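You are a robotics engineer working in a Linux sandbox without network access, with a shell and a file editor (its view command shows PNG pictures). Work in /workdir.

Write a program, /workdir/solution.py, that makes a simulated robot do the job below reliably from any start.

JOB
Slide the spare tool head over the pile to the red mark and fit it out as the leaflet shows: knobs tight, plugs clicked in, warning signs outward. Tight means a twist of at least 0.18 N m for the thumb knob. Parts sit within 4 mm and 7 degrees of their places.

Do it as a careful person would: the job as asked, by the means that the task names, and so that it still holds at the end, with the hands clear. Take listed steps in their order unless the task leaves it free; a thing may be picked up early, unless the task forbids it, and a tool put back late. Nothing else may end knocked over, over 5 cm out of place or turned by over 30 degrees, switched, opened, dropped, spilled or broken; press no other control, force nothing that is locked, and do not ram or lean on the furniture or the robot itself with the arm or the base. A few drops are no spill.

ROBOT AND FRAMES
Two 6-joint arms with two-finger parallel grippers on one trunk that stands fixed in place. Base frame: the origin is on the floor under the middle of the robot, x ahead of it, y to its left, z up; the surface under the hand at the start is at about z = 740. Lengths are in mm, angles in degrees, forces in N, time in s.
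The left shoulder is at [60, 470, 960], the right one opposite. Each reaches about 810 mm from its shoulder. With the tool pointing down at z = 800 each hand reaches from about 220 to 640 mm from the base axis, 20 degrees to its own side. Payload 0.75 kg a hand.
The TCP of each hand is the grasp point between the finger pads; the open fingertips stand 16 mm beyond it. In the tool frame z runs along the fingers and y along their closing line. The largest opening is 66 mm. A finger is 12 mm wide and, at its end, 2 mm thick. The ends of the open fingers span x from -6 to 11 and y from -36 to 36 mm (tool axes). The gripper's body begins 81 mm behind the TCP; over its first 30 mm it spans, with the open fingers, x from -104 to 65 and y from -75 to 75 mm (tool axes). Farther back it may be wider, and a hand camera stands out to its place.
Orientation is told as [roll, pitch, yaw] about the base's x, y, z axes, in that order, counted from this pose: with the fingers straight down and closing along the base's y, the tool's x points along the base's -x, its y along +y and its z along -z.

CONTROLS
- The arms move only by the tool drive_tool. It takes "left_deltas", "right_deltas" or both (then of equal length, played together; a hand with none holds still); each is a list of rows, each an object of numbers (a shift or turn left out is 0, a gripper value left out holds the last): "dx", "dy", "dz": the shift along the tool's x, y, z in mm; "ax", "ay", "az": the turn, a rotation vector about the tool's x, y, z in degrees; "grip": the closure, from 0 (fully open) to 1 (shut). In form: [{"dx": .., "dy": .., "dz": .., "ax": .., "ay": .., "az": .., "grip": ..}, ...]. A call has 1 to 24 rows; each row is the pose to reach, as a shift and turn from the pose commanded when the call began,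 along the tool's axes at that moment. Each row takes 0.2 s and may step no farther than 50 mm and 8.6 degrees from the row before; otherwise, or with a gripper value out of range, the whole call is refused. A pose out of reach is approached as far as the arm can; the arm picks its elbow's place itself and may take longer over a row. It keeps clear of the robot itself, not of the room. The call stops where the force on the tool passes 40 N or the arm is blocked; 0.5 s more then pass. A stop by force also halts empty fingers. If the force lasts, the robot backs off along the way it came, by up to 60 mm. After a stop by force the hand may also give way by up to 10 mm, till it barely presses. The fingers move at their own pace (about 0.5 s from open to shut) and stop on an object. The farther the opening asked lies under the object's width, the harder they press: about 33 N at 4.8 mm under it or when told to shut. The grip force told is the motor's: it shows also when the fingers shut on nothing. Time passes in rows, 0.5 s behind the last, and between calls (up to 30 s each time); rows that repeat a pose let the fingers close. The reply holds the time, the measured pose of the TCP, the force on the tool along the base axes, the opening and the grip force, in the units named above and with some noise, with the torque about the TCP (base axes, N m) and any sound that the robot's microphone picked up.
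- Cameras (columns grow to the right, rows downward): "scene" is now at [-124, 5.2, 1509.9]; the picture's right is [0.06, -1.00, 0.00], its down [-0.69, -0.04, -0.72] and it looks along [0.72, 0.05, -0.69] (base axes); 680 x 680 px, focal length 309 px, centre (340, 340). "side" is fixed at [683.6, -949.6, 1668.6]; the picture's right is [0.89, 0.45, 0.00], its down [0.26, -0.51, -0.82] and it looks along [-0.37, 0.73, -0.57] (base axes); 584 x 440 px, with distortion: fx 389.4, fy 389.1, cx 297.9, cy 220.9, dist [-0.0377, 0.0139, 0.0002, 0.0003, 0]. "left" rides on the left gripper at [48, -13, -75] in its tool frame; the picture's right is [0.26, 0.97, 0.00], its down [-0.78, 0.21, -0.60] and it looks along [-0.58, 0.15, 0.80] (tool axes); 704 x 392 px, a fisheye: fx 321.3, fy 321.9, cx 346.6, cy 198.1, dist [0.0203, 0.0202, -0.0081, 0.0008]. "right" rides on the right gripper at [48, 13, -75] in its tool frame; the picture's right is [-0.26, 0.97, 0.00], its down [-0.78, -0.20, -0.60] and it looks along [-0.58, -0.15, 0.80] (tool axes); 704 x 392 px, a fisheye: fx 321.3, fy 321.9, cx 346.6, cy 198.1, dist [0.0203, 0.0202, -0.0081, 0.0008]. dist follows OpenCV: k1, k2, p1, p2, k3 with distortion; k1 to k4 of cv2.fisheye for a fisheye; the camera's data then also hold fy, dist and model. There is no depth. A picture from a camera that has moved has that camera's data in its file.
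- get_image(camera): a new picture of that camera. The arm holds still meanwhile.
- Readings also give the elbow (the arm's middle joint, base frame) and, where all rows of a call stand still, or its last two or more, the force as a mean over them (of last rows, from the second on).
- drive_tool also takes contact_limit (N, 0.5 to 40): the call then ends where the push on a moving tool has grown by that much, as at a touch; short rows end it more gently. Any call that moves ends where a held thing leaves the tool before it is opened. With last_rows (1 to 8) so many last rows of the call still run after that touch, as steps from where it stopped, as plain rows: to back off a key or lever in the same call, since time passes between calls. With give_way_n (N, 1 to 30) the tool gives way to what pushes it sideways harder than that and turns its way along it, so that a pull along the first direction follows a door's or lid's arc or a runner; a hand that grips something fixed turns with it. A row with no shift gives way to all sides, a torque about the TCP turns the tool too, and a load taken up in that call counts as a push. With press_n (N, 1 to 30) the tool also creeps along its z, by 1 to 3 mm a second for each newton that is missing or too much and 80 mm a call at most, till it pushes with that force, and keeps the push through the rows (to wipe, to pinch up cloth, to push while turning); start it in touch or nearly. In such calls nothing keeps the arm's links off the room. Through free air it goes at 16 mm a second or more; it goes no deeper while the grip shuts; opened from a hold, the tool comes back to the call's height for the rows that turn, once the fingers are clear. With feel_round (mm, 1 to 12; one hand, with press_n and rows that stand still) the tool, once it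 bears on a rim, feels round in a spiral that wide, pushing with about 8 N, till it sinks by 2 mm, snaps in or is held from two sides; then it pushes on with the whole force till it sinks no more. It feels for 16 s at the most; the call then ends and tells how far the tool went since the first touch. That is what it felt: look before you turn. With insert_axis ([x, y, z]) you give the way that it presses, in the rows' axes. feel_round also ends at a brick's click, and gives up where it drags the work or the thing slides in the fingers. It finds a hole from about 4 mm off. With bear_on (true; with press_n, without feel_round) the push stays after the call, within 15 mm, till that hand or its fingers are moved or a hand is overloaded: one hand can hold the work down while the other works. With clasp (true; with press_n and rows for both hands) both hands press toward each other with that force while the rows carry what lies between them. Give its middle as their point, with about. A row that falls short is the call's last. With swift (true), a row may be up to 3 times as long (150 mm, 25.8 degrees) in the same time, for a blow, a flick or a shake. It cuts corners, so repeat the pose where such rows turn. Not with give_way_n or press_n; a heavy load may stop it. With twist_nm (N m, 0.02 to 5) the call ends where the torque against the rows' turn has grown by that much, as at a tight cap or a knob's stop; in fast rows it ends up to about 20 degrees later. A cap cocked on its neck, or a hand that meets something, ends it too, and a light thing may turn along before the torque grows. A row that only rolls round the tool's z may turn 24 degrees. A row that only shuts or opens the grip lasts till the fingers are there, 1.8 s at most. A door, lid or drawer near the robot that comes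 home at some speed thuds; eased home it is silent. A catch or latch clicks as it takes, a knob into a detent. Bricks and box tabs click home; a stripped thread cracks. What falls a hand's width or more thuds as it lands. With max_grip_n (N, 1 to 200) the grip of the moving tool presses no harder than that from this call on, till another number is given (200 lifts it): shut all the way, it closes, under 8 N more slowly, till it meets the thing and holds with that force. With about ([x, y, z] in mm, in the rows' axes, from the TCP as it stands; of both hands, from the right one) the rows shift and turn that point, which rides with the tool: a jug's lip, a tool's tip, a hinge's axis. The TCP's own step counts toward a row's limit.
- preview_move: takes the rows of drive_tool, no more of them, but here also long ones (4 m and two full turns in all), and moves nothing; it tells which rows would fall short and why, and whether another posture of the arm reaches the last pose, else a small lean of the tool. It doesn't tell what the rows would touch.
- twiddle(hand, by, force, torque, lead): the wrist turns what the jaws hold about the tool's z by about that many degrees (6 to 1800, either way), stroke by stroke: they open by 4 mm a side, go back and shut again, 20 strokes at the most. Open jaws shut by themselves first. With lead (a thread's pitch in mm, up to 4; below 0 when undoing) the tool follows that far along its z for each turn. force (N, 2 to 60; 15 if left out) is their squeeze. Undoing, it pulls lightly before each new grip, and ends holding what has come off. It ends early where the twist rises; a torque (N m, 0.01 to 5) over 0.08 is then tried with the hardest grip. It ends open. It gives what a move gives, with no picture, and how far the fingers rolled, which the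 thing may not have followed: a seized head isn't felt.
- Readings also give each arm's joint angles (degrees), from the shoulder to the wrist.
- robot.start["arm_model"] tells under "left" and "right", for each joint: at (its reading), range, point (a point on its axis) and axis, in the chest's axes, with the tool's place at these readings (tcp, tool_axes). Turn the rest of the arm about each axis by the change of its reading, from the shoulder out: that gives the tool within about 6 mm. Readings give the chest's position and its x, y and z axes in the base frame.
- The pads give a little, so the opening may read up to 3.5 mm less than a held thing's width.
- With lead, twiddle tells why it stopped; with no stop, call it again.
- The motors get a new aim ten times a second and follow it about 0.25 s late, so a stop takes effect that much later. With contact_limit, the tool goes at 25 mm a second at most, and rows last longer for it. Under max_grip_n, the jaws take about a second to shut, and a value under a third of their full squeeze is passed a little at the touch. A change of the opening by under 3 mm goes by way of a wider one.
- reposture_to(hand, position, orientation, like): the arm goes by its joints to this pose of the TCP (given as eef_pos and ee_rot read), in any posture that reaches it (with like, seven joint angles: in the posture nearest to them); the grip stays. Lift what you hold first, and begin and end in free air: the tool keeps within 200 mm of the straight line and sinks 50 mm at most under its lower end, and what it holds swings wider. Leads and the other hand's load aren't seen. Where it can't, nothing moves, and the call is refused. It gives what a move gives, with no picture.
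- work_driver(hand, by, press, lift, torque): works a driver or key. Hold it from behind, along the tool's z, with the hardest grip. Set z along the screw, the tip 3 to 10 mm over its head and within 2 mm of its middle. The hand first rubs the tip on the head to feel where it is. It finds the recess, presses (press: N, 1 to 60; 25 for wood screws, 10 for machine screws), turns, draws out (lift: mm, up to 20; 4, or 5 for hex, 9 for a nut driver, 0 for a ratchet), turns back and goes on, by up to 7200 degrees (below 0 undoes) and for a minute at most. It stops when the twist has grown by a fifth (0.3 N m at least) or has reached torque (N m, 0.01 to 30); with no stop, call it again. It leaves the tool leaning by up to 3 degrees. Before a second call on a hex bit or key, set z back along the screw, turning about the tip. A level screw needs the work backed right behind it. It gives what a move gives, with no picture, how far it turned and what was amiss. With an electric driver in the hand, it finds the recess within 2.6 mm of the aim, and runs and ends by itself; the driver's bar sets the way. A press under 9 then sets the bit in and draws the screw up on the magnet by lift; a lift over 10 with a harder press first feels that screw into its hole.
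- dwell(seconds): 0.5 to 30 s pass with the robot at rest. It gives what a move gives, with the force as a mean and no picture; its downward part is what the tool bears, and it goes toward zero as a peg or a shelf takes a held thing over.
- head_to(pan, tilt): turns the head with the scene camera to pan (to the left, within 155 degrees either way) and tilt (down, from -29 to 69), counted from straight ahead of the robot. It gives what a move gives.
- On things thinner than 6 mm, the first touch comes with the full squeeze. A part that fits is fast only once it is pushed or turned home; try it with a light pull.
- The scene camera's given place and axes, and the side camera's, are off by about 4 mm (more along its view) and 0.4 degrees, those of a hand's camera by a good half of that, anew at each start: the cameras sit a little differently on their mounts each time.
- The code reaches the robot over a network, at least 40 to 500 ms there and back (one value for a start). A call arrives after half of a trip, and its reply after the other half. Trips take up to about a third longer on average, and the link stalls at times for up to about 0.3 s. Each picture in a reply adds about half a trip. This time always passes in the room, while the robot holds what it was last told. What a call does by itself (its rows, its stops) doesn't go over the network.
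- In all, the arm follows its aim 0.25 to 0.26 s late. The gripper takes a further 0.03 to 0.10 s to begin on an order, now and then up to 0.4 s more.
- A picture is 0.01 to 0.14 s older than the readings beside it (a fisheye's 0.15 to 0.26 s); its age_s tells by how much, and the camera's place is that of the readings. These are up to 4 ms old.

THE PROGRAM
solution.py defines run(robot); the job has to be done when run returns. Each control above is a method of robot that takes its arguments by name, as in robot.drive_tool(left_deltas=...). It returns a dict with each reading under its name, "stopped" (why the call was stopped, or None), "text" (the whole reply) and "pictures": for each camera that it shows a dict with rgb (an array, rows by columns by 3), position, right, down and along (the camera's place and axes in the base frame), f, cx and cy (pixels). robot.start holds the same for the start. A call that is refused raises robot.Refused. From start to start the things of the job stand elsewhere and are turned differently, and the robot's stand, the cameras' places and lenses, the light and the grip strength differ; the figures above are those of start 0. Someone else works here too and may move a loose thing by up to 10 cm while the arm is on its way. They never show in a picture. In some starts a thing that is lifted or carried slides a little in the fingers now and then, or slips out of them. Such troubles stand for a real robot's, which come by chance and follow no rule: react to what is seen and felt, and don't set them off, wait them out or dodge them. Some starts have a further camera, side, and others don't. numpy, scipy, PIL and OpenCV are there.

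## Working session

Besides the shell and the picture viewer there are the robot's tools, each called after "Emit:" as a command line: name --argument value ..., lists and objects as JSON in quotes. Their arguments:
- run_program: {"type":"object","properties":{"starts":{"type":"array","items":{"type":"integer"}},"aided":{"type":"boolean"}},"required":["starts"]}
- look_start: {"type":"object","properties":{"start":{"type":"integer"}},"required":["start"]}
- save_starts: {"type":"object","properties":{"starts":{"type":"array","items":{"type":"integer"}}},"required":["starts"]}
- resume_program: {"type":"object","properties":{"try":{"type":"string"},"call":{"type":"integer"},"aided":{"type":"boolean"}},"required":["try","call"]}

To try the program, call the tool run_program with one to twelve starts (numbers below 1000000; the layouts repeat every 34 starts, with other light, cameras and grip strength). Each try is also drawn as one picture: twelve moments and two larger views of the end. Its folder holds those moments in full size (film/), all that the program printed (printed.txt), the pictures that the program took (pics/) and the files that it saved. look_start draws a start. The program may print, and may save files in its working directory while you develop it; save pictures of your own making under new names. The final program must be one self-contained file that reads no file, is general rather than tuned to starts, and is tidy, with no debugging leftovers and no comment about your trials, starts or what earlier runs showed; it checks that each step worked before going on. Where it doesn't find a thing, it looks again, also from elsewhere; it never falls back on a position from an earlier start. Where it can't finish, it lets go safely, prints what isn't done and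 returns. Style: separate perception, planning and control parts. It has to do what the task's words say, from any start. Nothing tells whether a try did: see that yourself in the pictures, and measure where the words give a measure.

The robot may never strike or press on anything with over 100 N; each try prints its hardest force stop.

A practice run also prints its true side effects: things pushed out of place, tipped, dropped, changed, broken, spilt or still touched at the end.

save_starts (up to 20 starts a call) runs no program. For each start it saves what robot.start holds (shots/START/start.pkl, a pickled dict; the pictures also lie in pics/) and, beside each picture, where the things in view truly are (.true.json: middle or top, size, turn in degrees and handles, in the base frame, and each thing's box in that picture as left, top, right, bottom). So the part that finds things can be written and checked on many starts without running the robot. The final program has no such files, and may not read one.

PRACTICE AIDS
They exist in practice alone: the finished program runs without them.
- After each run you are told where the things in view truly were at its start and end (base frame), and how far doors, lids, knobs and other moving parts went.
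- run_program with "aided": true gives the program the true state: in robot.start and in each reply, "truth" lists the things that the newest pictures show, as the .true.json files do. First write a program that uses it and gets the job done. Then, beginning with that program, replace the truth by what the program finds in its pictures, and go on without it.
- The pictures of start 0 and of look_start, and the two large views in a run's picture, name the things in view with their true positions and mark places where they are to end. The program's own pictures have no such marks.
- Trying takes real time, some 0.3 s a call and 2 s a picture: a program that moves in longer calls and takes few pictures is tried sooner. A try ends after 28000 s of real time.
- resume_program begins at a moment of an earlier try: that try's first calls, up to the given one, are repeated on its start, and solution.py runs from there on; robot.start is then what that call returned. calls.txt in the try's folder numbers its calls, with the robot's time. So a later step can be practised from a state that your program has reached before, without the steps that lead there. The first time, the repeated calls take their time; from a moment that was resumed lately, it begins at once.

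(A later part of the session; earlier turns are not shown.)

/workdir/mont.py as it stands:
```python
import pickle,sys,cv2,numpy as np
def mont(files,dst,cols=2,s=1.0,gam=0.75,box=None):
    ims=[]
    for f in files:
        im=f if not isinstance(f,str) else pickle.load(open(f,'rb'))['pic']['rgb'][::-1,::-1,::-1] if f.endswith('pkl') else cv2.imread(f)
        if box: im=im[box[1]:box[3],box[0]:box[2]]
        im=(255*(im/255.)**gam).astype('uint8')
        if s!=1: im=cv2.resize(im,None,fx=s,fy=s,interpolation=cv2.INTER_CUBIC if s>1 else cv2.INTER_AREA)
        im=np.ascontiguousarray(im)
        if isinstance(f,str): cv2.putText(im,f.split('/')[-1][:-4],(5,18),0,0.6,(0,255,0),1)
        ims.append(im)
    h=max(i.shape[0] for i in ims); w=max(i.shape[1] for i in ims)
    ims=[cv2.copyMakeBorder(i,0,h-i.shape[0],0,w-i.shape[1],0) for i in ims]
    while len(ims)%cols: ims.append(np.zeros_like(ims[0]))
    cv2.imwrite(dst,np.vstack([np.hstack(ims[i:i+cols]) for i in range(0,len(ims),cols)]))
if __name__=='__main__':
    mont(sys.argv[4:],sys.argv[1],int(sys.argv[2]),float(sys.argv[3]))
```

Emit:
run_program --starts '[681,682,683,685,686,688,690,693]'

```text
start 681: the program ran to its end; ended at 1621 s after 829 calls; force stops 0; side effects: none; picture: runs/057_start681/film.png
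truly, at the start (base frame, mm): lifting sucker middle [356.0, 448.0, 777.0], turned 21.0 degrees; forwarding sucker middle [350.0, 215.0, 777.0], turned 103.0 degrees; sheet separator middle [364.0, -24.0, 774.0], turned -8.0 degrees; rear guide middle [545.0, -340.0, 777.0], turned -90.0 degrees; lifting sucker middle [740.0, 158.0, 777.0], turned -145.0 degrees; forwarding sucker middle [627.0, 178.0, 777.0], turned 159.0 degrees; sheet separator middle [374.0, -178.0, 774.0], turned -76.0 degrees; rear guide middle [545.0, -430.0, 777.0], turned -90.0 degrees; sucker guard middle [615.0, -385.0, 764.0], turned -90.0 degrees; blower nozzle middle [691.0, 335.0, 763.0], turned 79.0 degrees; thumb knob middle [419.0, -272.0, 754.0], turned 10.0 degrees; blower nozzle middle [335.0, 101.0, 763.0], turned 15.0 degrees; thumb knob middle [423.0, -454.0, 754.0], turned 141.0 degrees; vacuum valve middle [408.0, 139.0, 761.0], turned 91.0 degrees; spare tool head middle [539.0, -29.0, 836.0], slid to 0.0 (shut 0.0, open 40.0)
truly, at the end (base frame, mm): lifting sucker middle [529.0, -45.0, 829.0], turned 61.0 degrees; forwarding sucker middle [532.0, 5.0, 829.0], turned 153.0 degrees; sheet separator middle [463.0, 16.0, 809.0], turned -91.0 degrees; rear guide middle [524.0, -193.0, 825.0], turned -90.0 degrees; lifting sucker middle [530.0, -93.0, 829.0], turned -174.0 degrees; forwarding sucker middle [533.0, -143.0, 829.0], turned 159.0 degrees; sheet separator middle [463.0, -156.0, 809.0], turned -89.0 degrees; rear guide middle [523.0, 54.0, 825.0], turned -90.0 degrees; sucker guard middle [505.0, -69.0, 864.0], turned -90.0 degrees; blower nozzle middle [482.0, -48.0, 840.0], turned 39.0 degrees; thumb knob middle [482.0, -156.0, 858.0], turned -22.0 degrees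; blower nozzle middle [482.0, -92.0, 840.0], turned -28.0 degrees; thumb knob middle [482.0, 16.0, 858.0], turned 75.0 degrees; vacuum valve middle [586.0, -100.0, 854.0], turned 71.0 degrees
truly, parts that move: spare tool head slides from 0 (shut) to 40 (open) mm: 0 at the start, 0 to 43.9 on the way, 39.8 at the end
The head stands at the mark and is fitted out.

start 682: the program ran to its end; ended at 1522 s after 794 calls; force stops 0; side effects: none; picture: runs/057_start682/film.png
truly, at the start (base frame, mm): lifting sucker middle [466.0, 233.0, 777.0], turned -45.0 degrees; forwarding sucker middle [615.0, 179.0, 777.0], turned 0.0 degrees; sheet separator middle [328.0, -16.0, 774.0], turned -74.0 degrees; rear guide middle [495.0, -290.0, 777.0], turned -90.0 degrees; lifting sucker middle [350.0, 179.0, 777.0], turned 117.0 degrees; forwarding sucker middle [638.0, 244.0, 777.0], turned 125.0 degrees; sheet separator middle [296.0, -174.0, 774.0], turned -49.0 degrees; rear guide middle [495.0, -380.0, 777.0], turned -90.0 degrees; sucker guard middle [565.0, -335.0, 764.0], turned -90.0 degrees; blower nozzle middle [639.0, 370.0, 763.0], turned -74.0 degrees; thumb knob middle [727.0, -327.0, 754.0], turned 114.0 degrees; blower nozzle middle [346.0, 505.0, 763.0], turned -15.0 degrees; thumb knob middle [352.0, -73.0, 754.0], turned -165.0 degrees; vacuum valve middle [306.0, 332.0, 761.0], turned -96.0 degrees; spare tool head middle [489.0, 21.0, 836.0], slid to 0.0 (shut 0.0, open 40.0)
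truly, at the end (base frame, mm): lifting sucker middle [481.0, -45.0, 829.0], turned -5.0 degrees; forwarding sucker middle [481.0, -95.0, 829.0], turned -90.0 degrees; sheet separator middle [413.0, 66.0, 809.0], turned -90.0 degrees; rear guide middle [474.0, -143.0, 825.0], turned -90.0 degrees; lifting sucker middle [479.0, 5.0, 829.0], turned 160.0 degrees; forwarding sucker middle [482.0, 54.0, 829.0], turned 106.0 degrees; sheet separator middle [414.0, -107.0, 809.0], turned -90.0 degrees; rear guide middle [475.0, 102.0, 825.0], turned -90.0 degrees; sucker guard middle [454.0, -21.0, 864.0], turned -90.0 degrees; blower nozzle middle [432.0, -42.0, 839.0], turned -109.0 degrees; thumb knob middle [432.0, 66.0, 858.0], turned 121.0 degrees; blower nozzle middle [432.0, 2.0, 840.0], turned 29.0 degrees; thumb knob middle [432.0, -106.0, 858.0], turned 163.0 degrees; vacuum valve middle [536.0, -50.0, 854.0], turned 114.0 degrees
truly, parts that move: spare tool head slides from 0 (shut) to 40 (open) mm: 0 at the start, 0 to 41.5 on the way, 40.3 at the end
Trying again: the rear guide slipped out of the left hand.
The head stands at the mark and is fitted out.

start 683: the program ran to its end; ended at 1714 s after 1049 calls; force stops 0; side effects: none; picture: runs/057_start683/film.png
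truly, at the start (base frame, mm): lifting sucker middle [618.0, 461.0, 777.0], turned 50.0 degrees; forwarding sucker middle [361.0, 309.0, 777.0], turned -110.0 degrees; sheet separator middle [550.0, -386.0, 774.0], turned 166.0 degrees; rear guide middle [495.0, -190.0, 777.0], turned -90.0 degrees; lifting sucker middle [349.0, 248.0, 777.0], turned 58.0 degrees; forwarding sucker middle [300.0, 419.0, 777.0], turned 42.0 degrees; sheet separator middle [615.0, -229.0, 774.0], turned 44.0 degrees; rear guide middle [495.0, -280.0, 777.0], turned -90.0 degrees; sucker guard middle [565.0, -235.0, 764.0], turned -90.0 degrees; blower nozzle middle [718.0, 262.0, 763.0], turned 41.0 degrees; thumb knob middle [375.0, -34.0, 754.0], turned -107.0 degrees; blower nozzle middle [662.0, 302.0, 763.0], turned -125.0 degrees; thumb knob middle [336.0, -92.0, 754.0], turned -98.0 degrees; vacuum valve middle [289.0, 120.0, 761.0], turned -164.0 degrees; spare tool head middle [489.0, 121.0, 836.0], slid to 0.0 (shut 0.0, open 40.0)
truly, at the end (base frame, mm): lifting sucker middle [481.0, 55.0, 829.0], turned -20.0 degrees; forwarding sucker middle [481.0, 6.0, 829.0], turned -153.0 degrees; sheet separator middle [413.0, -6.0, 809.0], turned -90.0 degrees; rear guide middle [474.0, -43.0, 825.0], turned -89.0 degrees; lifting sucker middle [479.0, 105.0, 829.0], turned 56.0 degrees; forwarding sucker middle [481.0, 155.0, 829.0], turned 13.0 degrees; sheet separator middle [414.0, 165.0, 809.0], turned -90.0 degrees; rear guide middle [475.0, 204.0, 825.0], turned -90.0 degrees; sucker guard middle [454.0, 81.0, 864.0], turned -90.0 degrees; blower nozzle middle [432.0, 58.0, 840.0], turned 39.0 degrees; thumb knob middle [432.0, -6.0, 858.0], turned -136.0 degrees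; blower nozzle middle [432.0, 102.0, 841.0], turned -81.0 degrees; thumb knob middle [432.0, 166.0, 858.0], turned -96.0 degrees; vacuum valve middle [536.0, 50.0, 853.0], turned -114.0 degrees
truly, parts that move: spare tool head slides from 0 (shut) to 40 (open) mm: 0 at the start, 0 to 40.3 on the way, 39.9 at the end
Trying again: the blower nozzle slipped out of the left hand.
The head stands at the mark and is fitted out.

start 685: the program ran to its end; ended at 1341 s after 614 calls; force stops 0; side effects: none; picture: runs/057_start685/film.png
truly, at the start (base frame, mm): lifting sucker middle [299.0, 357.0, 777.0], turned 145.0 degrees; forwarding sucker middle [498.0, 494.0, 777.0], turned 68.0 degrees; sheet separator middle [299.0, -279.0, 774.0], turned 179.0 degrees; rear guide middle [495.0, -240.0, 777.0], turned -90.0 degrees; lifting sucker middle [418.0, 281.0, 777.0], turned 129.0 degrees; forwarding sucker middle [345.0, 112.0, 777.0], turned 133.0 degrees; sheet separator middle [414.0, -366.0, 774.0], turned 106.0 degrees; rear guide middle [495.0, -330.0, 777.0], turned -90.0 degrees; sucker guard middle [565.0, -285.0, 764.0], turned -90.0 degrees; blower nozzle middle [353.0, 314.0, 766.0], turned -137.0 degrees; thumb knob middle [361.0, 9.0, 754.0], turned 88.0 degrees; blower nozzle middle [308.0, 0.0, 763.0], turned -47.0 degrees; thumb knob middle [342.0, -57.0, 754.0], turned 171.0 degrees; vacuum valve middle [695.0, 489.0, 761.0], turned 121.0 degrees; spare tool head middle [489.0, 71.0, 836.0], slid to 0.0 (shut 0.0, open 40.0)
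truly, at the end (base frame, mm): lifting sucker middle [299.0, 357.0, 777.0], turned 145.0 degrees; forwarding sucker middle [498.0, 494.0, 777.0], turned 68.0 degrees; sheet separator middle [413.0, -55.0, 809.0], turned -89.0 degrees; rear guide middle [495.0, -240.0, 777.0], turned -90.0 degrees; lifting sucker middle [418.0, 281.0, 777.0], turned 129.0 degrees; forwarding sucker middle [345.0, 112.0, 777.0], turned 133.0 degrees; sheet separator middle [415.0, 116.0, 809.0], turned -90.0 degrees; rear guide middle [495.0, -330.0, 777.0], turned -90.0 degrees; sucker guard middle [565.0, -285.0, 764.0], turned -90.0 degrees; blower nozzle middle [353.0, 314.0, 766.0], turned -137.0 degrees; thumb knob middle [316.0, -156.0, 755.0], turned -180.0 degrees; blower nozzle middle [308.0, 0.0, 763.0], turned -47.0 degrees; thumb knob middle [432.0, -55.0, 858.0], turned 129.0 degrees; vacuum valve middle [695.0, 489.0, 761.0], turned 121.0 degrees
truly, parts that move: spare tool head slides from 0 (shut) to 40 (open) mm: 0 at the start, 0 to 40 on the way, 39.2 at the end
Trying again: the thumb knob is not where it was.
Trying again: the thumb knob is not where it was.
Trying again: the thumb knob is not where it was.
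Trying again: the thumb knob is not where it was.
Trying again: the thumb knob is not where it was.
Trying again: the thumb knob is not where it was.
Trying again: the thumb knob is not where it was.
Trying again: the thumb knob is not where it was.
Trying again: the thumb knob is not where it was.
Trying again: the thumb knob is not where it was.
Trying again: the thumb knob is not where it was.
Trying again: the thumb knob is not where it was.
Trying again: the thumb knob is not where it was.
Trying again: the thumb knob is not where it was.
Trying again: the thumb knob is not where it was.
Trying again: the thumb knob is not where it was.
Trying again: the thumb knob is not where it was.
Trying again: the thumb knob is not where it was.
Trying again: the thumb knob is not where it was.
Trying again: the thumb knob is not where it was.
Trying again: the thumb knob is not where it was.
Trying again: the thumb knob is not where it was.
Trying again: the thumb knob is not where it was.
Not done: 1 x thumb knob not fitted; 2 x lifting sucker not fitted; 2 x forwarding sucker not fitted; 1 x vacuum valve not fitted; 2 x blower nozzle not fitted; 1 x sucker guard not fitted; 2 x rear guide not fitted.

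start 686: the program ran to its end; ended at 1460 s after 530 calls; force stops 0; side effects: none; picture: runs/057_start686/film.png
truly, at the start (base frame, mm): lifting sucker middle [517.0, 438.0, 777.0], turned -86.0 degrees; forwarding sucker middle [666.0, 248.0, 777.0], turned -93.0 degrees; sheet separator middle [432.0, -484.0, 774.0], turned 37.0 degrees; rear guide middle [445.0, -290.0, 777.0], turned -90.0 degrees; lifting sucker middle [268.0, 38.0, 777.0], turned 48.0 degrees; forwarding sucker middle [271.0, 203.0, 777.0], turned -108.0 degrees; sheet separator middle [641.0, -423.0, 774.0], turned -178.0 degrees; rear guide middle [445.0, -380.0, 777.0], turned -90.0 degrees; sucker guard middle [515.0, -335.0, 764.0], turned -90.0 degrees; blower nozzle middle [303.0, -14.0, 763.0], turned -1.0 degrees; thumb knob middle [313.0, -225.0, 754.0], turned 87.0 degrees; blower nozzle middle [310.0, -101.0, 763.0], turned -56.0 degrees; thumb knob middle [579.0, -290.0, 754.0], turned 141.0 degrees; vacuum valve middle [522.0, 226.0, 752.0], turned 168.0 degrees; spare tool head middle [439.0, 21.0, 836.0], slid to 0.0 (shut 0.0, open 40.0)
truly, at the end (base frame, mm): lifting sucker middle [517.0, 438.0, 777.0], turned -86.0 degrees; forwarding sucker middle [666.0, 248.0, 777.0], turned -93.0 degrees; sheet separator middle [363.0, -106.0, 809.0], turned -88.0 degrees; rear guide middle [445.0, -290.0, 777.0], turned -90.0 degrees; lifting sucker middle [268.0, 38.0, 777.0], turned 48.0 degrees; forwarding sucker middle [271.0, 203.0, 777.0], turned -108.0 degrees; sheet separator middle [365.0, 66.0, 809.0], turned -90.0 degrees; rear guide middle [445.0, -380.0, 777.0], turned -90.0 degrees; sucker guard middle [515.0, -335.0, 764.0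], turned -90.0 degrees; blower nozzle middle [303.0, -14.0, 763.0], turned -1.0 degrees; thumb knob middle [291.0, -331.0, 755.0], turned -97.0 degrees; blower nozzle middle [310.0, -101.0, 763.0], turned -56.0 degrees; thumb knob middle [382.0, -106.0, 858.0], turned 144.0 degrees; vacuum valve middle [522.0, 226.0, 752.0], turned 168.0 degrees
truly, parts that move: spare tool head slides from 0 (shut) to 40 (open) mm: 0 at the start, 0 to 41.2 on the way, 40.1 at the end
Trying again: the thumb knob is not where it was.
Trying again: the right hand was stopped.
Trying again: the right hand was stopped.
Trying again: the right hand was stopped.
Trying again: the right hand was stopped.
Trying again: the right hand was stopped on its way.
Trying again: the right hand was stopped on its way.
Trying again: the right hand was stopped.
Trying again: the right hand was stopped.
Trying again: the right hand was stopped.
Trying again: the right hand was stopped.
Trying again: the right hand was stopped.
Trying again: the right hand was stopped.
Trying again: the right hand was stopped.
Trying again: the right hand was stopped.
Trying again: the right hand was stopped.
Trying again: the right hand was stopped.
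Trying again: the right hand was stopped.
Trying again: the right hand was stopped.
Trying again: the right hand was stopped on its way.
Trying again: the right hand was stopped on its way.
Trying again: the right hand was stopped on its way.
Not done: 1 x thumb knob not fitted; 2 x lifting sucker not fitted; 2 x forwarding sucker not fitted; 1 x vacuum valve not fitted; 2 x blower nozzle not fitted; 1 x sucker guard not fitted; 2 x rear guide not fitted.

start 688: the program ran to its end; ended at 1523 s after 738 calls; force stops 0; side effects: none; picture: runs/057_start688/film.png
truly, at the start (base frame, mm): lifting sucker middle [406.0, 293.0, 777.0], turned 33.0 degrees; forwarding sucker middle [614.0, 278.0, 777.0], turned 150.0 degrees; sheet separator middle [335.0, -521.0, 774.0], turned 113.0 degrees; rear guide middle [495.0, -490.0, 777.0], turned -90.0 degrees; lifting sucker middle [626.0, 181.0, 777.0], turned 70.0 degrees; forwarding sucker middle [298.0, -55.0, 777.0], turned 67.0 degrees; sheet separator middle [330.0, -361.0, 774.0], turned 6.0 degrees; rear guide middle [495.0, -580.0, 777.0], turned -90.0 degrees; sucker guard middle [565.0, -535.0, 764.0], turned -90.0 degrees; blower nozzle middle [356.0, -70.0, 763.0], turned 147.0 degrees; thumb knob middle [569.0, -415.0, 754.0], turned -90.0 degrees; blower nozzle middle [315.0, -275.0, 763.0], turned 177.0 degrees; thumb knob middle [654.0, -360.0, 754.0], turned -8.0 degrees; vacuum valve middle [345.0, -114.0, 761.0], turned -127.0 degrees; spare tool head middle [489.0, -179.0, 836.0], slid to 0.0 (shut 0.0, open 40.0)
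truly, at the end (base frame, mm): lifting sucker middle [480.0, -245.0, 829.0], turned -28.0 degrees; forwarding sucker middle [482.0, -146.0, 829.0], turned 80.0 degrees; sheet separator middle [414.0, -134.0, 809.0], turned -90.0 degrees; rear guide middle [473.0, -344.0, 825.0], turned -91.0 degrees; lifting sucker middle [480.0, -197.0, 829.0], turned -5.0 degrees; forwarding sucker middle [482.0, -294.0, 829.0], turned 45.0 degrees; sheet separator middle [413.0, -307.0, 809.0], turned -90.0 degrees; rear guide middle [474.0, -97.0, 825.0], turned -91.0 degrees; sucker guard middle [454.0, -221.0, 864.0], turned -90.0 degrees; blower nozzle middle [432.0, -242.0, 839.0], turned 132.0 degrees; thumb knob middle [432.0, -134.0, 858.0], turned 177.0 degrees; blower nozzle middle [432.0, -198.0, 840.0], turned 175.0 degrees; thumb knob middle [432.0, -306.0, 858.0], turned -24.0 degrees; vacuum valve middle [536.0, -250.0, 854.0], turned -146.0 degrees; spare tool head middle [489.0, -219.0, 836.0], slid to 40.1 (shut 0.0, open 40.0)
truly, parts that move: spare tool head slides from 0 (shut) to 40 (open) mm: 0 at the start, 0 to 42.6 on the way, 40.1 at the end
The head stands at the mark and is fitted out.

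start 690: the program ran to its end; ended at 1239 s after 748 calls; force stops 0; side effects: none; picture: runs/057_start690/film.png
truly, at the start (base frame, mm): lifting sucker middle [322.0, 340.0, 777.0], turned 90.0 degrees; forwarding sucker middle [534.0, 221.0, 777.0], turned 113.0 degrees; sheet separator middle [514.0, -511.0, 774.0], turned 38.0 degrees; rear guide middle [495.0, -290.0, 777.0], turned -90.0 degrees; lifting sucker middle [332.0, 148.0, 777.0], turned -138.0 degrees; forwarding sucker middle [455.0, 494.0, 777.0], turned 134.0 degrees; sheet separator middle [333.0, -161.0, 774.0], turned -176.0 degrees; rear guide middle [495.0, -380.0, 777.0], turned -90.0 degrees; sucker guard middle [565.0, -335.0, 764.0], turned -90.0 degrees; blower nozzle middle [291.0, 268.0, 763.0], turned -2.0 degrees; thumb knob middle [640.0, -373.0, 754.0], turned -20.0 degrees; blower nozzle middle [391.0, 182.0, 763.0], turned -4.0 degrees; thumb knob middle [396.0, -297.0, 754.0], turned 36.0 degrees; vacuum valve middle [330.0, -21.0, 761.0], turned -146.0 degrees; spare tool head middle [489.0, 21.0, 836.0], slid to 0.0 (shut 0.0, open 40.0)
truly, at the end (base frame, mm): lifting sucker middle [481.0, 3.0, 829.0], turned 2.0 degrees; forwarding sucker middle [481.0, -93.0, 829.0], turned 143.0 degrees; sheet separator middle [413.0, -106.0, 809.0], turned -90.0 degrees; rear guide middle [473.0, -144.0, 825.0], turned -90.0 degrees; lifting sucker middle [480.0, -43.0, 829.0], turned 177.0 degrees; forwarding sucker middle [482.0, 55.0, 829.0], turned 94.0 degrees; sheet separator middle [413.0, 66.0, 809.0], turned -90.0 degrees; rear guide middle [473.0, 104.0, 825.0], turned -90.0 degrees; sucker guard middle [454.0, -21.0, 864.0], turned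 -90.0 degrees; blower nozzle middle [432.0, -42.0, 839.0], turned 55.0 degrees; thumb knob middle [432.0, 66.0, 858.0], turned -11.0 degrees; blower nozzle middle [432.0, 2.0, 840.0], turned 6.0 degrees; thumb knob middle [432.0, -106.0, 858.0], turned 24.0 degrees; vacuum valve middle [536.0, -50.0, 854.0], turned 165.0 degrees
truly, parts that move: spare tool head slides from 0 (shut) to 40 (open) mm: 0 at the start, 0 to 40.7 on the way, 40.1 at the end
Trying again: the lifting sucker was missed by the fingers.
The head stands at the mark and is fitted out.

start 693: the program ran to its end; ended at 1278 s after 705 calls; force stops 0; side effects: none; picture: runs/057_start693/film.png
truly, at the start (base frame, mm): lifting sucker middle [293.0, 377.0, 777.0], turned -53.0 degrees; forwarding sucker middle [395.0, 427.0, 777.0], turned 111.0 degrees; sheet separator middle [339.0, -30.0, 774.0], turned -162.0 degrees; rear guide middle [495.0, -340.0, 777.0], turned -90.0 degrees; lifting sucker middle [555.0, 176.0, 777.0], turned -51.0 degrees; forwarding sucker middle [351.0, 156.0, 777.0], turned 172.0 degrees; sheet separator middle [355.0, -292.0, 774.0], turned -175.0 degrees; rear guide middle [495.0, -430.0, 777.0], turned -90.0 degrees; sucker guard middle [565.0, -385.0, 764.0], turned -90.0 degrees; blower nozzle middle [331.0, 61.0, 763.0], turned 52.0 degrees; thumb knob middle [326.0, -423.0, 754.0], turned 65.0 degrees; blower nozzle middle [352.0, 102.0, 763.0], turned 162.0 degrees; thumb knob middle [341.0, -549.0, 754.0], turned 169.0 degrees; vacuum valve middle [608.0, 186.0, 761.0], turned -127.0 degrees; spare tool head middle [489.0, -29.0, 836.0], slid to 0.0 (shut 0.0, open 40.0)
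truly, at the end (base frame, mm): lifting sucker middle [480.0, -95.0, 829.0], turned -4.0 degrees; forwarding sucker middle [481.0, 4.0, 829.0], turned 30.0 degrees; sheet separator middle [414.0, 16.0, 809.0], turned -90.0 degrees; rear guide middle [473.0, -194.0, 825.0], turned -89.0 degrees; lifting sucker middle [479.0, -46.0, 829.0], turned -41.0 degrees; forwarding sucker middle [483.0, -144.0, 829.0], turned -157.0 degrees; sheet separator middle [414.0, -158.0, 809.0], turned -90.0 degrees; rear guide middle [473.0, 52.0, 825.0], turned -90.0 degrees; sucker guard middle [453.0, -72.0, 864.0], turned -90.0 degrees; blower nozzle middle [432.0, -93.0, 840.0], turned 21.0 degrees; thumb knob middle [432.0, -157.0, 858.0], turned 73.0 degrees; blower nozzle middle [432.0, -49.0, 840.0], turned 153.0 degrees; thumb knob middle [432.0, 15.0, 858.0], turned -89.0 degrees; vacuum valve middle [536.0, -101.0, 854.0], turned -76.0 degrees
truly, parts that move: spare tool head slides from 0 (shut) to 40 (open) mm: 0 at the start, 0 to 41.7 on the way, 40.7 at the end
The head stands at the mark and is fitted out.
```

View /workdir/runs/057_start685/film.png

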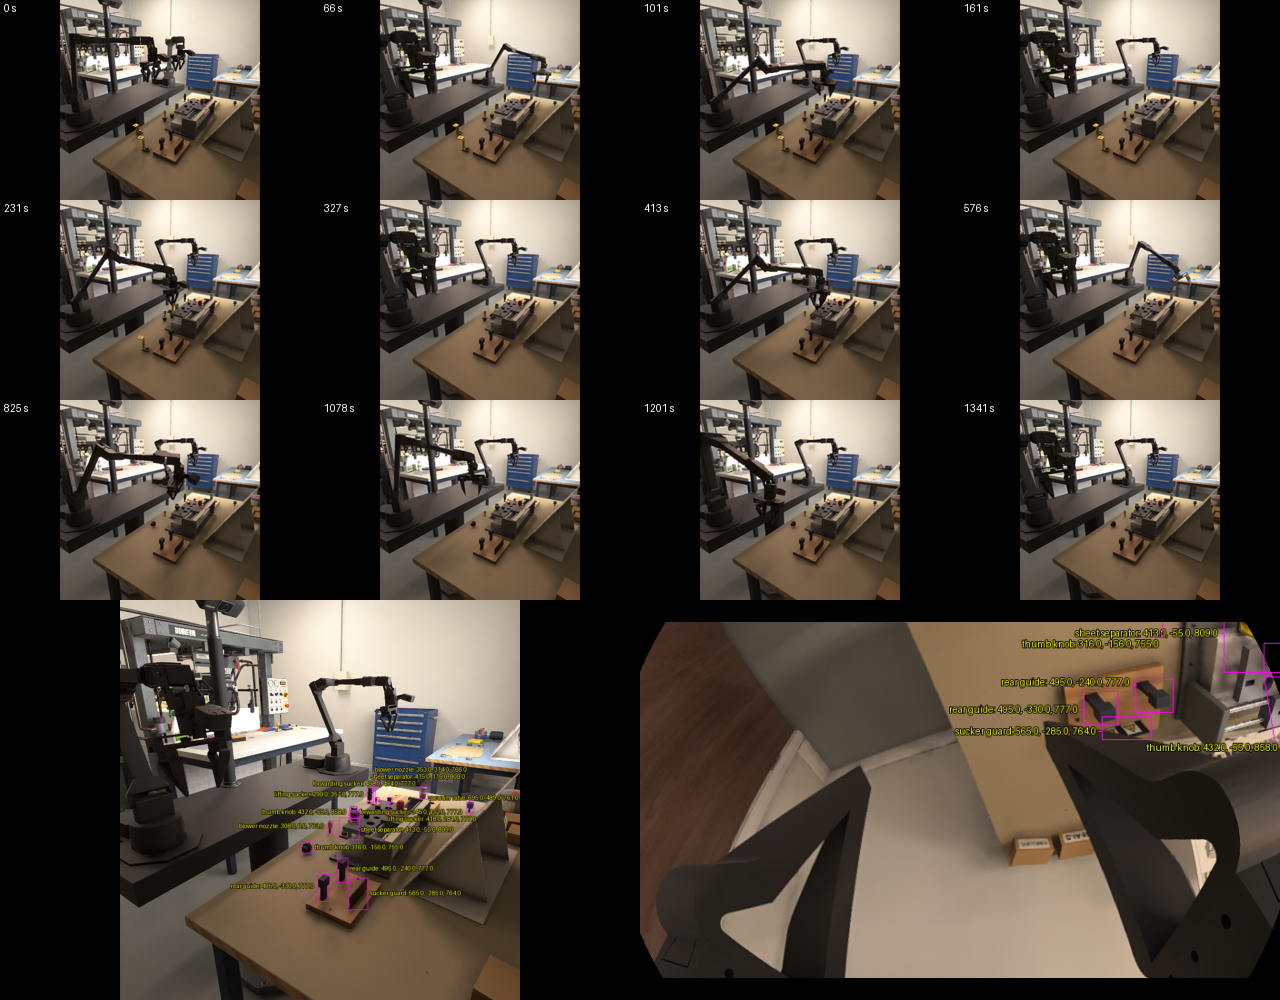

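```bash
cd /workdir; ls runs/057_start685 ; ls runs/057_start685/pics | wc -l; cat pv.py; sed -n 150,400p runs/057_start685/calls.txt | cut -c1-170
```

```text
calls.txt
film
film.png
pics
printed.txt
solution.py
374
import sys,glob,cv2,numpy as np
from mont import mont
run=sys.argv[1]; ims=[]
for n in sys.argv[2:]:
    f=glob.glob(f'runs/{run}/pics/{int(n):03d}_*.png')[0]
    im=np.ascontiguousarray(cv2.imread(f)[::-1,::-1]); cv2.putText(im,f.split('/')[-1][:-4],(5,18),0,.6,(0,255,255),2); ims.append(im)
mont(ims,'v/a.png',2,1,.75)
150 293.7 s drive_tool
151 294.5 s drive_tool
152 295.7 s drive_tool
153 295.8 s get_image
154 296.9 s drive_tool
155 297.9 s drive_tool
156 299.5 s drive_tool
157 301.1 s drive_tool
158 301.3 s get_image
159 306.4 s drive_tool
160 308.4 s drive_tool
161 312.7 s drive_tool
162 312.8 s get_image
163 314.6 s drive_tool
164 315.4 s drive_tool
165 316.2 s drive_tool
166 317.8 s drive_tool
167 319.0 s drive_tool
168 320.1 s drive_tool
169 321.7 s drive_tool
170 321.8 s get_image
171 326.7 s drive_tool
172 327.7 s drive_tool
173 332.6 s drive_tool
174 332.7 s get_image
175 334.6 s drive_tool
176 334.7 s get_image
177 335.8 s drive_tool
178 336.6 s drive_tool
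179 338.6 s drive_tool
180 339.6 s drive_tool
181 341.2 s drive_tool
182 341.3 s get_image
183 344.4 s drive_tool
184 344.5 s get_image
185 345.6 s drive_tool
186 346.4 s drive_tool
187 347.2 s drive_tool
188 347.3 s get_image
189 348.3 s drive_tool
190 349.1 s drive_tool
191 350.0 s drive_tool
192 351.2 s drive_tool
193 351.3 s get_image
194 352.6 s drive_tool
195 353.9 s drive_tool
196 355.5 s drive_tool
197 355.6 s get_image
198 357.5 s drive_tool
199 358.8 s drive_tool
200 358.9 s get_image
201 360.5 s drive_tool
202 365.3 s drive_tool
203 365.4 s get_image
204 366.6 s drive_tool
205 367.4 s drive_tool
206 368.3 s drive_tool
207 369.5 s drive_tool
208 373.8 s drive_tool
209 377.8 s drive_tool
210 379.8 s drive_tool
211 381.6 s drive_tool
212 387.0 s drive_tool
213 390.9 s drive_tool
214 391.0 s get_image
215 392.0 s drive_tool
216 393.0 s drive_tool
217 394.0 s drive_tool
218 395.3 s drive_tool
219 399.3 s drive_tool
220 403.3 s drive_tool
221 405.3 s drive_tool
222 407.4 s drive_tool
223 412.8 s drive_tool
224 416.6 s drive_tool
225 416.8 s get_image
226 417.9 s drive_tool
227 418.7 s drive_tool
228 419.5 s drive_tool
229 421.2 s drive_tool
230 425.3 s drive_tool
231 429.3 s drive_tool
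232 431.5 s drive_tool
233 433.6 s drive_tool
234 439.0 s drive_tool
235 442.8 s drive_tool
236 442.9 s get_image
237 444.0 s drive_tool
238 444.8 s drive_tool
239 445.8 s drive_tool
240 447.0 s drive_tool
241 451.1 s drive_tool
242 455.4 s drive_tool
243 457.4 s drive_tool
244 459.0 s drive_tool
245 464.4 s drive_tool
246 468.2 s drive_tool
247 468.4 s get_image
248 469.4 s drive_tool
249 470.2 s drive_tool
250 471.1 s drive_tool
251 472.3 s drive_tool
252 476.3 s drive_tool
253 480.3 s drive_tool
254 482.5 s drive_tool
255 484.6 s drive_tool
256 490.0 s drive_tool
257 493.8 s drive_tool
258 493.9 s get_image
259 495.0 s drive_tool
260 496.2 s drive_tool
261 500.2 s drive_tool
262 504.2 s drive_tool
263 506.2 s drive_tool
264 508.1 s drive_tool
265 513.7 s drive_tool
266 517.5 s drive_tool
267 517.6 s get_image
268 518.7 s drive_tool
269 519.5 s drive_tool
270 520.7 s drive_tool
271 524.7 s drive_tool
272 526.3 s drive_tool
273 527.9 s drive_tool
274 529.5 s drive_tool
275 530.9 s drive_tool
276 532.3 s drive_tool
277 533.7 s drive_tool
278 535.1 s drive_tool
279 536.3 s drive_tool
280 538.0 s drive_tool
281 543.4 s drive_tool
282 547.2 s drive_tool
283 547.3 s get_image
284 548.4 s drive_tool
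285 549.2 s drive_tool
286 550.0 s drive_tool
287 551.2 s drive_tool
288 552.8 s drive_tool
289 554.2 s drive_tool
290 555.9 s drive_tool
291 557.1 s drive_tool
292 558.3 s drive_tool
293 559.7 s drive_tool
294 564.6 s drive_tool
295 565.8 s drive_tool
296 569.9 s drive_tool
297 570.0 s get_image
298 572.2 s drive_tool
299 576.1 s drive_tool
300 576.2 s get_image
301 581.4 s drive_tool
302 581.5 s get_image
303 584.9 s drive_tool
304 585.0 s get_image
305 600.1 s drive_tool
306 600.2 s get_image
307 603.6 s drive_tool
308 603.7 s get_image
309 607.7 s drive_tool
310 607.8 s get_image
311 625.8 s drive_tool
312 627.0 s drive_tool
313 631.1 s drive_tool
314 631.2 s get_image
315 635.1 s drive_tool
316 635.2 s get_image
317 638.8 s drive_tool
318 638.9 s get_image
319 656.7 s drive_tool
320 661.0 s drive_tool
321 661.1 s get_image
322 667.1 s drive_tool
323 669.5 s drive_tool
324 669.6 s get_image
325 672.5 s drive_tool
326 672.6 s get_image
327 694.0 s drive_tool
328 694.1 s get_image
329 699.7 s drive_tool
330 699.8 s get_image
331 705.1 s drive_tool
332 705.2 s get_image
333 737.0 s drive_tool
334 742.8 s drive_tool
335 747.4 s drive_tool
336 747.5 s get_image
337 749.3 s drive_tool
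338 749.4 s get_image
339 751.4 s drive_tool
340 752.4 s drive_tool
341 754.0 s drive_tool
342 754.1 s get_image
343 762.0 s drive_tool
344 763.6 s drive_tool
345 763.7 s get_image
346 765.1 s drive_tool
347 766.0 s drive_tool
348 766.8 s drive_tool
349 767.6 s drive_tool
350 768.6 s drive_tool
351 770.2 s drive_tool
352 771.5 s drive_tool
353 773.1 s drive_tool
354 779.9 s drive_tool
355 781.1 s drive_tool
356 782.3 s drive_tool
357 787.6 s drive_tool
358 787.7 s get_image
359 790.0 s drive_tool
360 795.5 s drive_tool
361 800.1 s drive_tool
362 800.2 s get_image
363 805.1 s drive_tool
364 805.2 s get_image
365 809.8 s drive_tool
366 809.9 s get_image
367 819.1 s drive_tool
368 819.2 s get_image
369 825.1 s drive_tool
370 827.7 s drive_tool
371 827.8 s get_image
372 831.7 s drive_tool
373 831.8 s get_image
374 844.2 s drive_tool
375 845.4 s drive_tool
376 848.1 s drive_tool
377 848.2 s get_image
378 851.6 s drive_tool
379 851.7 s get_image
380 856.7 s drive_tool
381 856.8 s get_image
382 858.8 s drive_tool
383 864.3 s drive_tool
384 865.7 s drive_tool
385 865.9 s get_image
386 867.5 s drive_tool
387 869.4 s drive_tool
388 869.5 s get_image
389 872.6 s drive_tool
390 872.7 s get_image
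391 876.1 s drive_tool
392 876.2 s get_image
393 878.6 s drive_tool
394 883.0 s drive_tool
395 883.0 s get_image
396 884.9 s drive_tool
397 887.0 s drive_tool
398 887.1 s get_image
399 890.1 s drive_tool
400 890.2 s get_image
```

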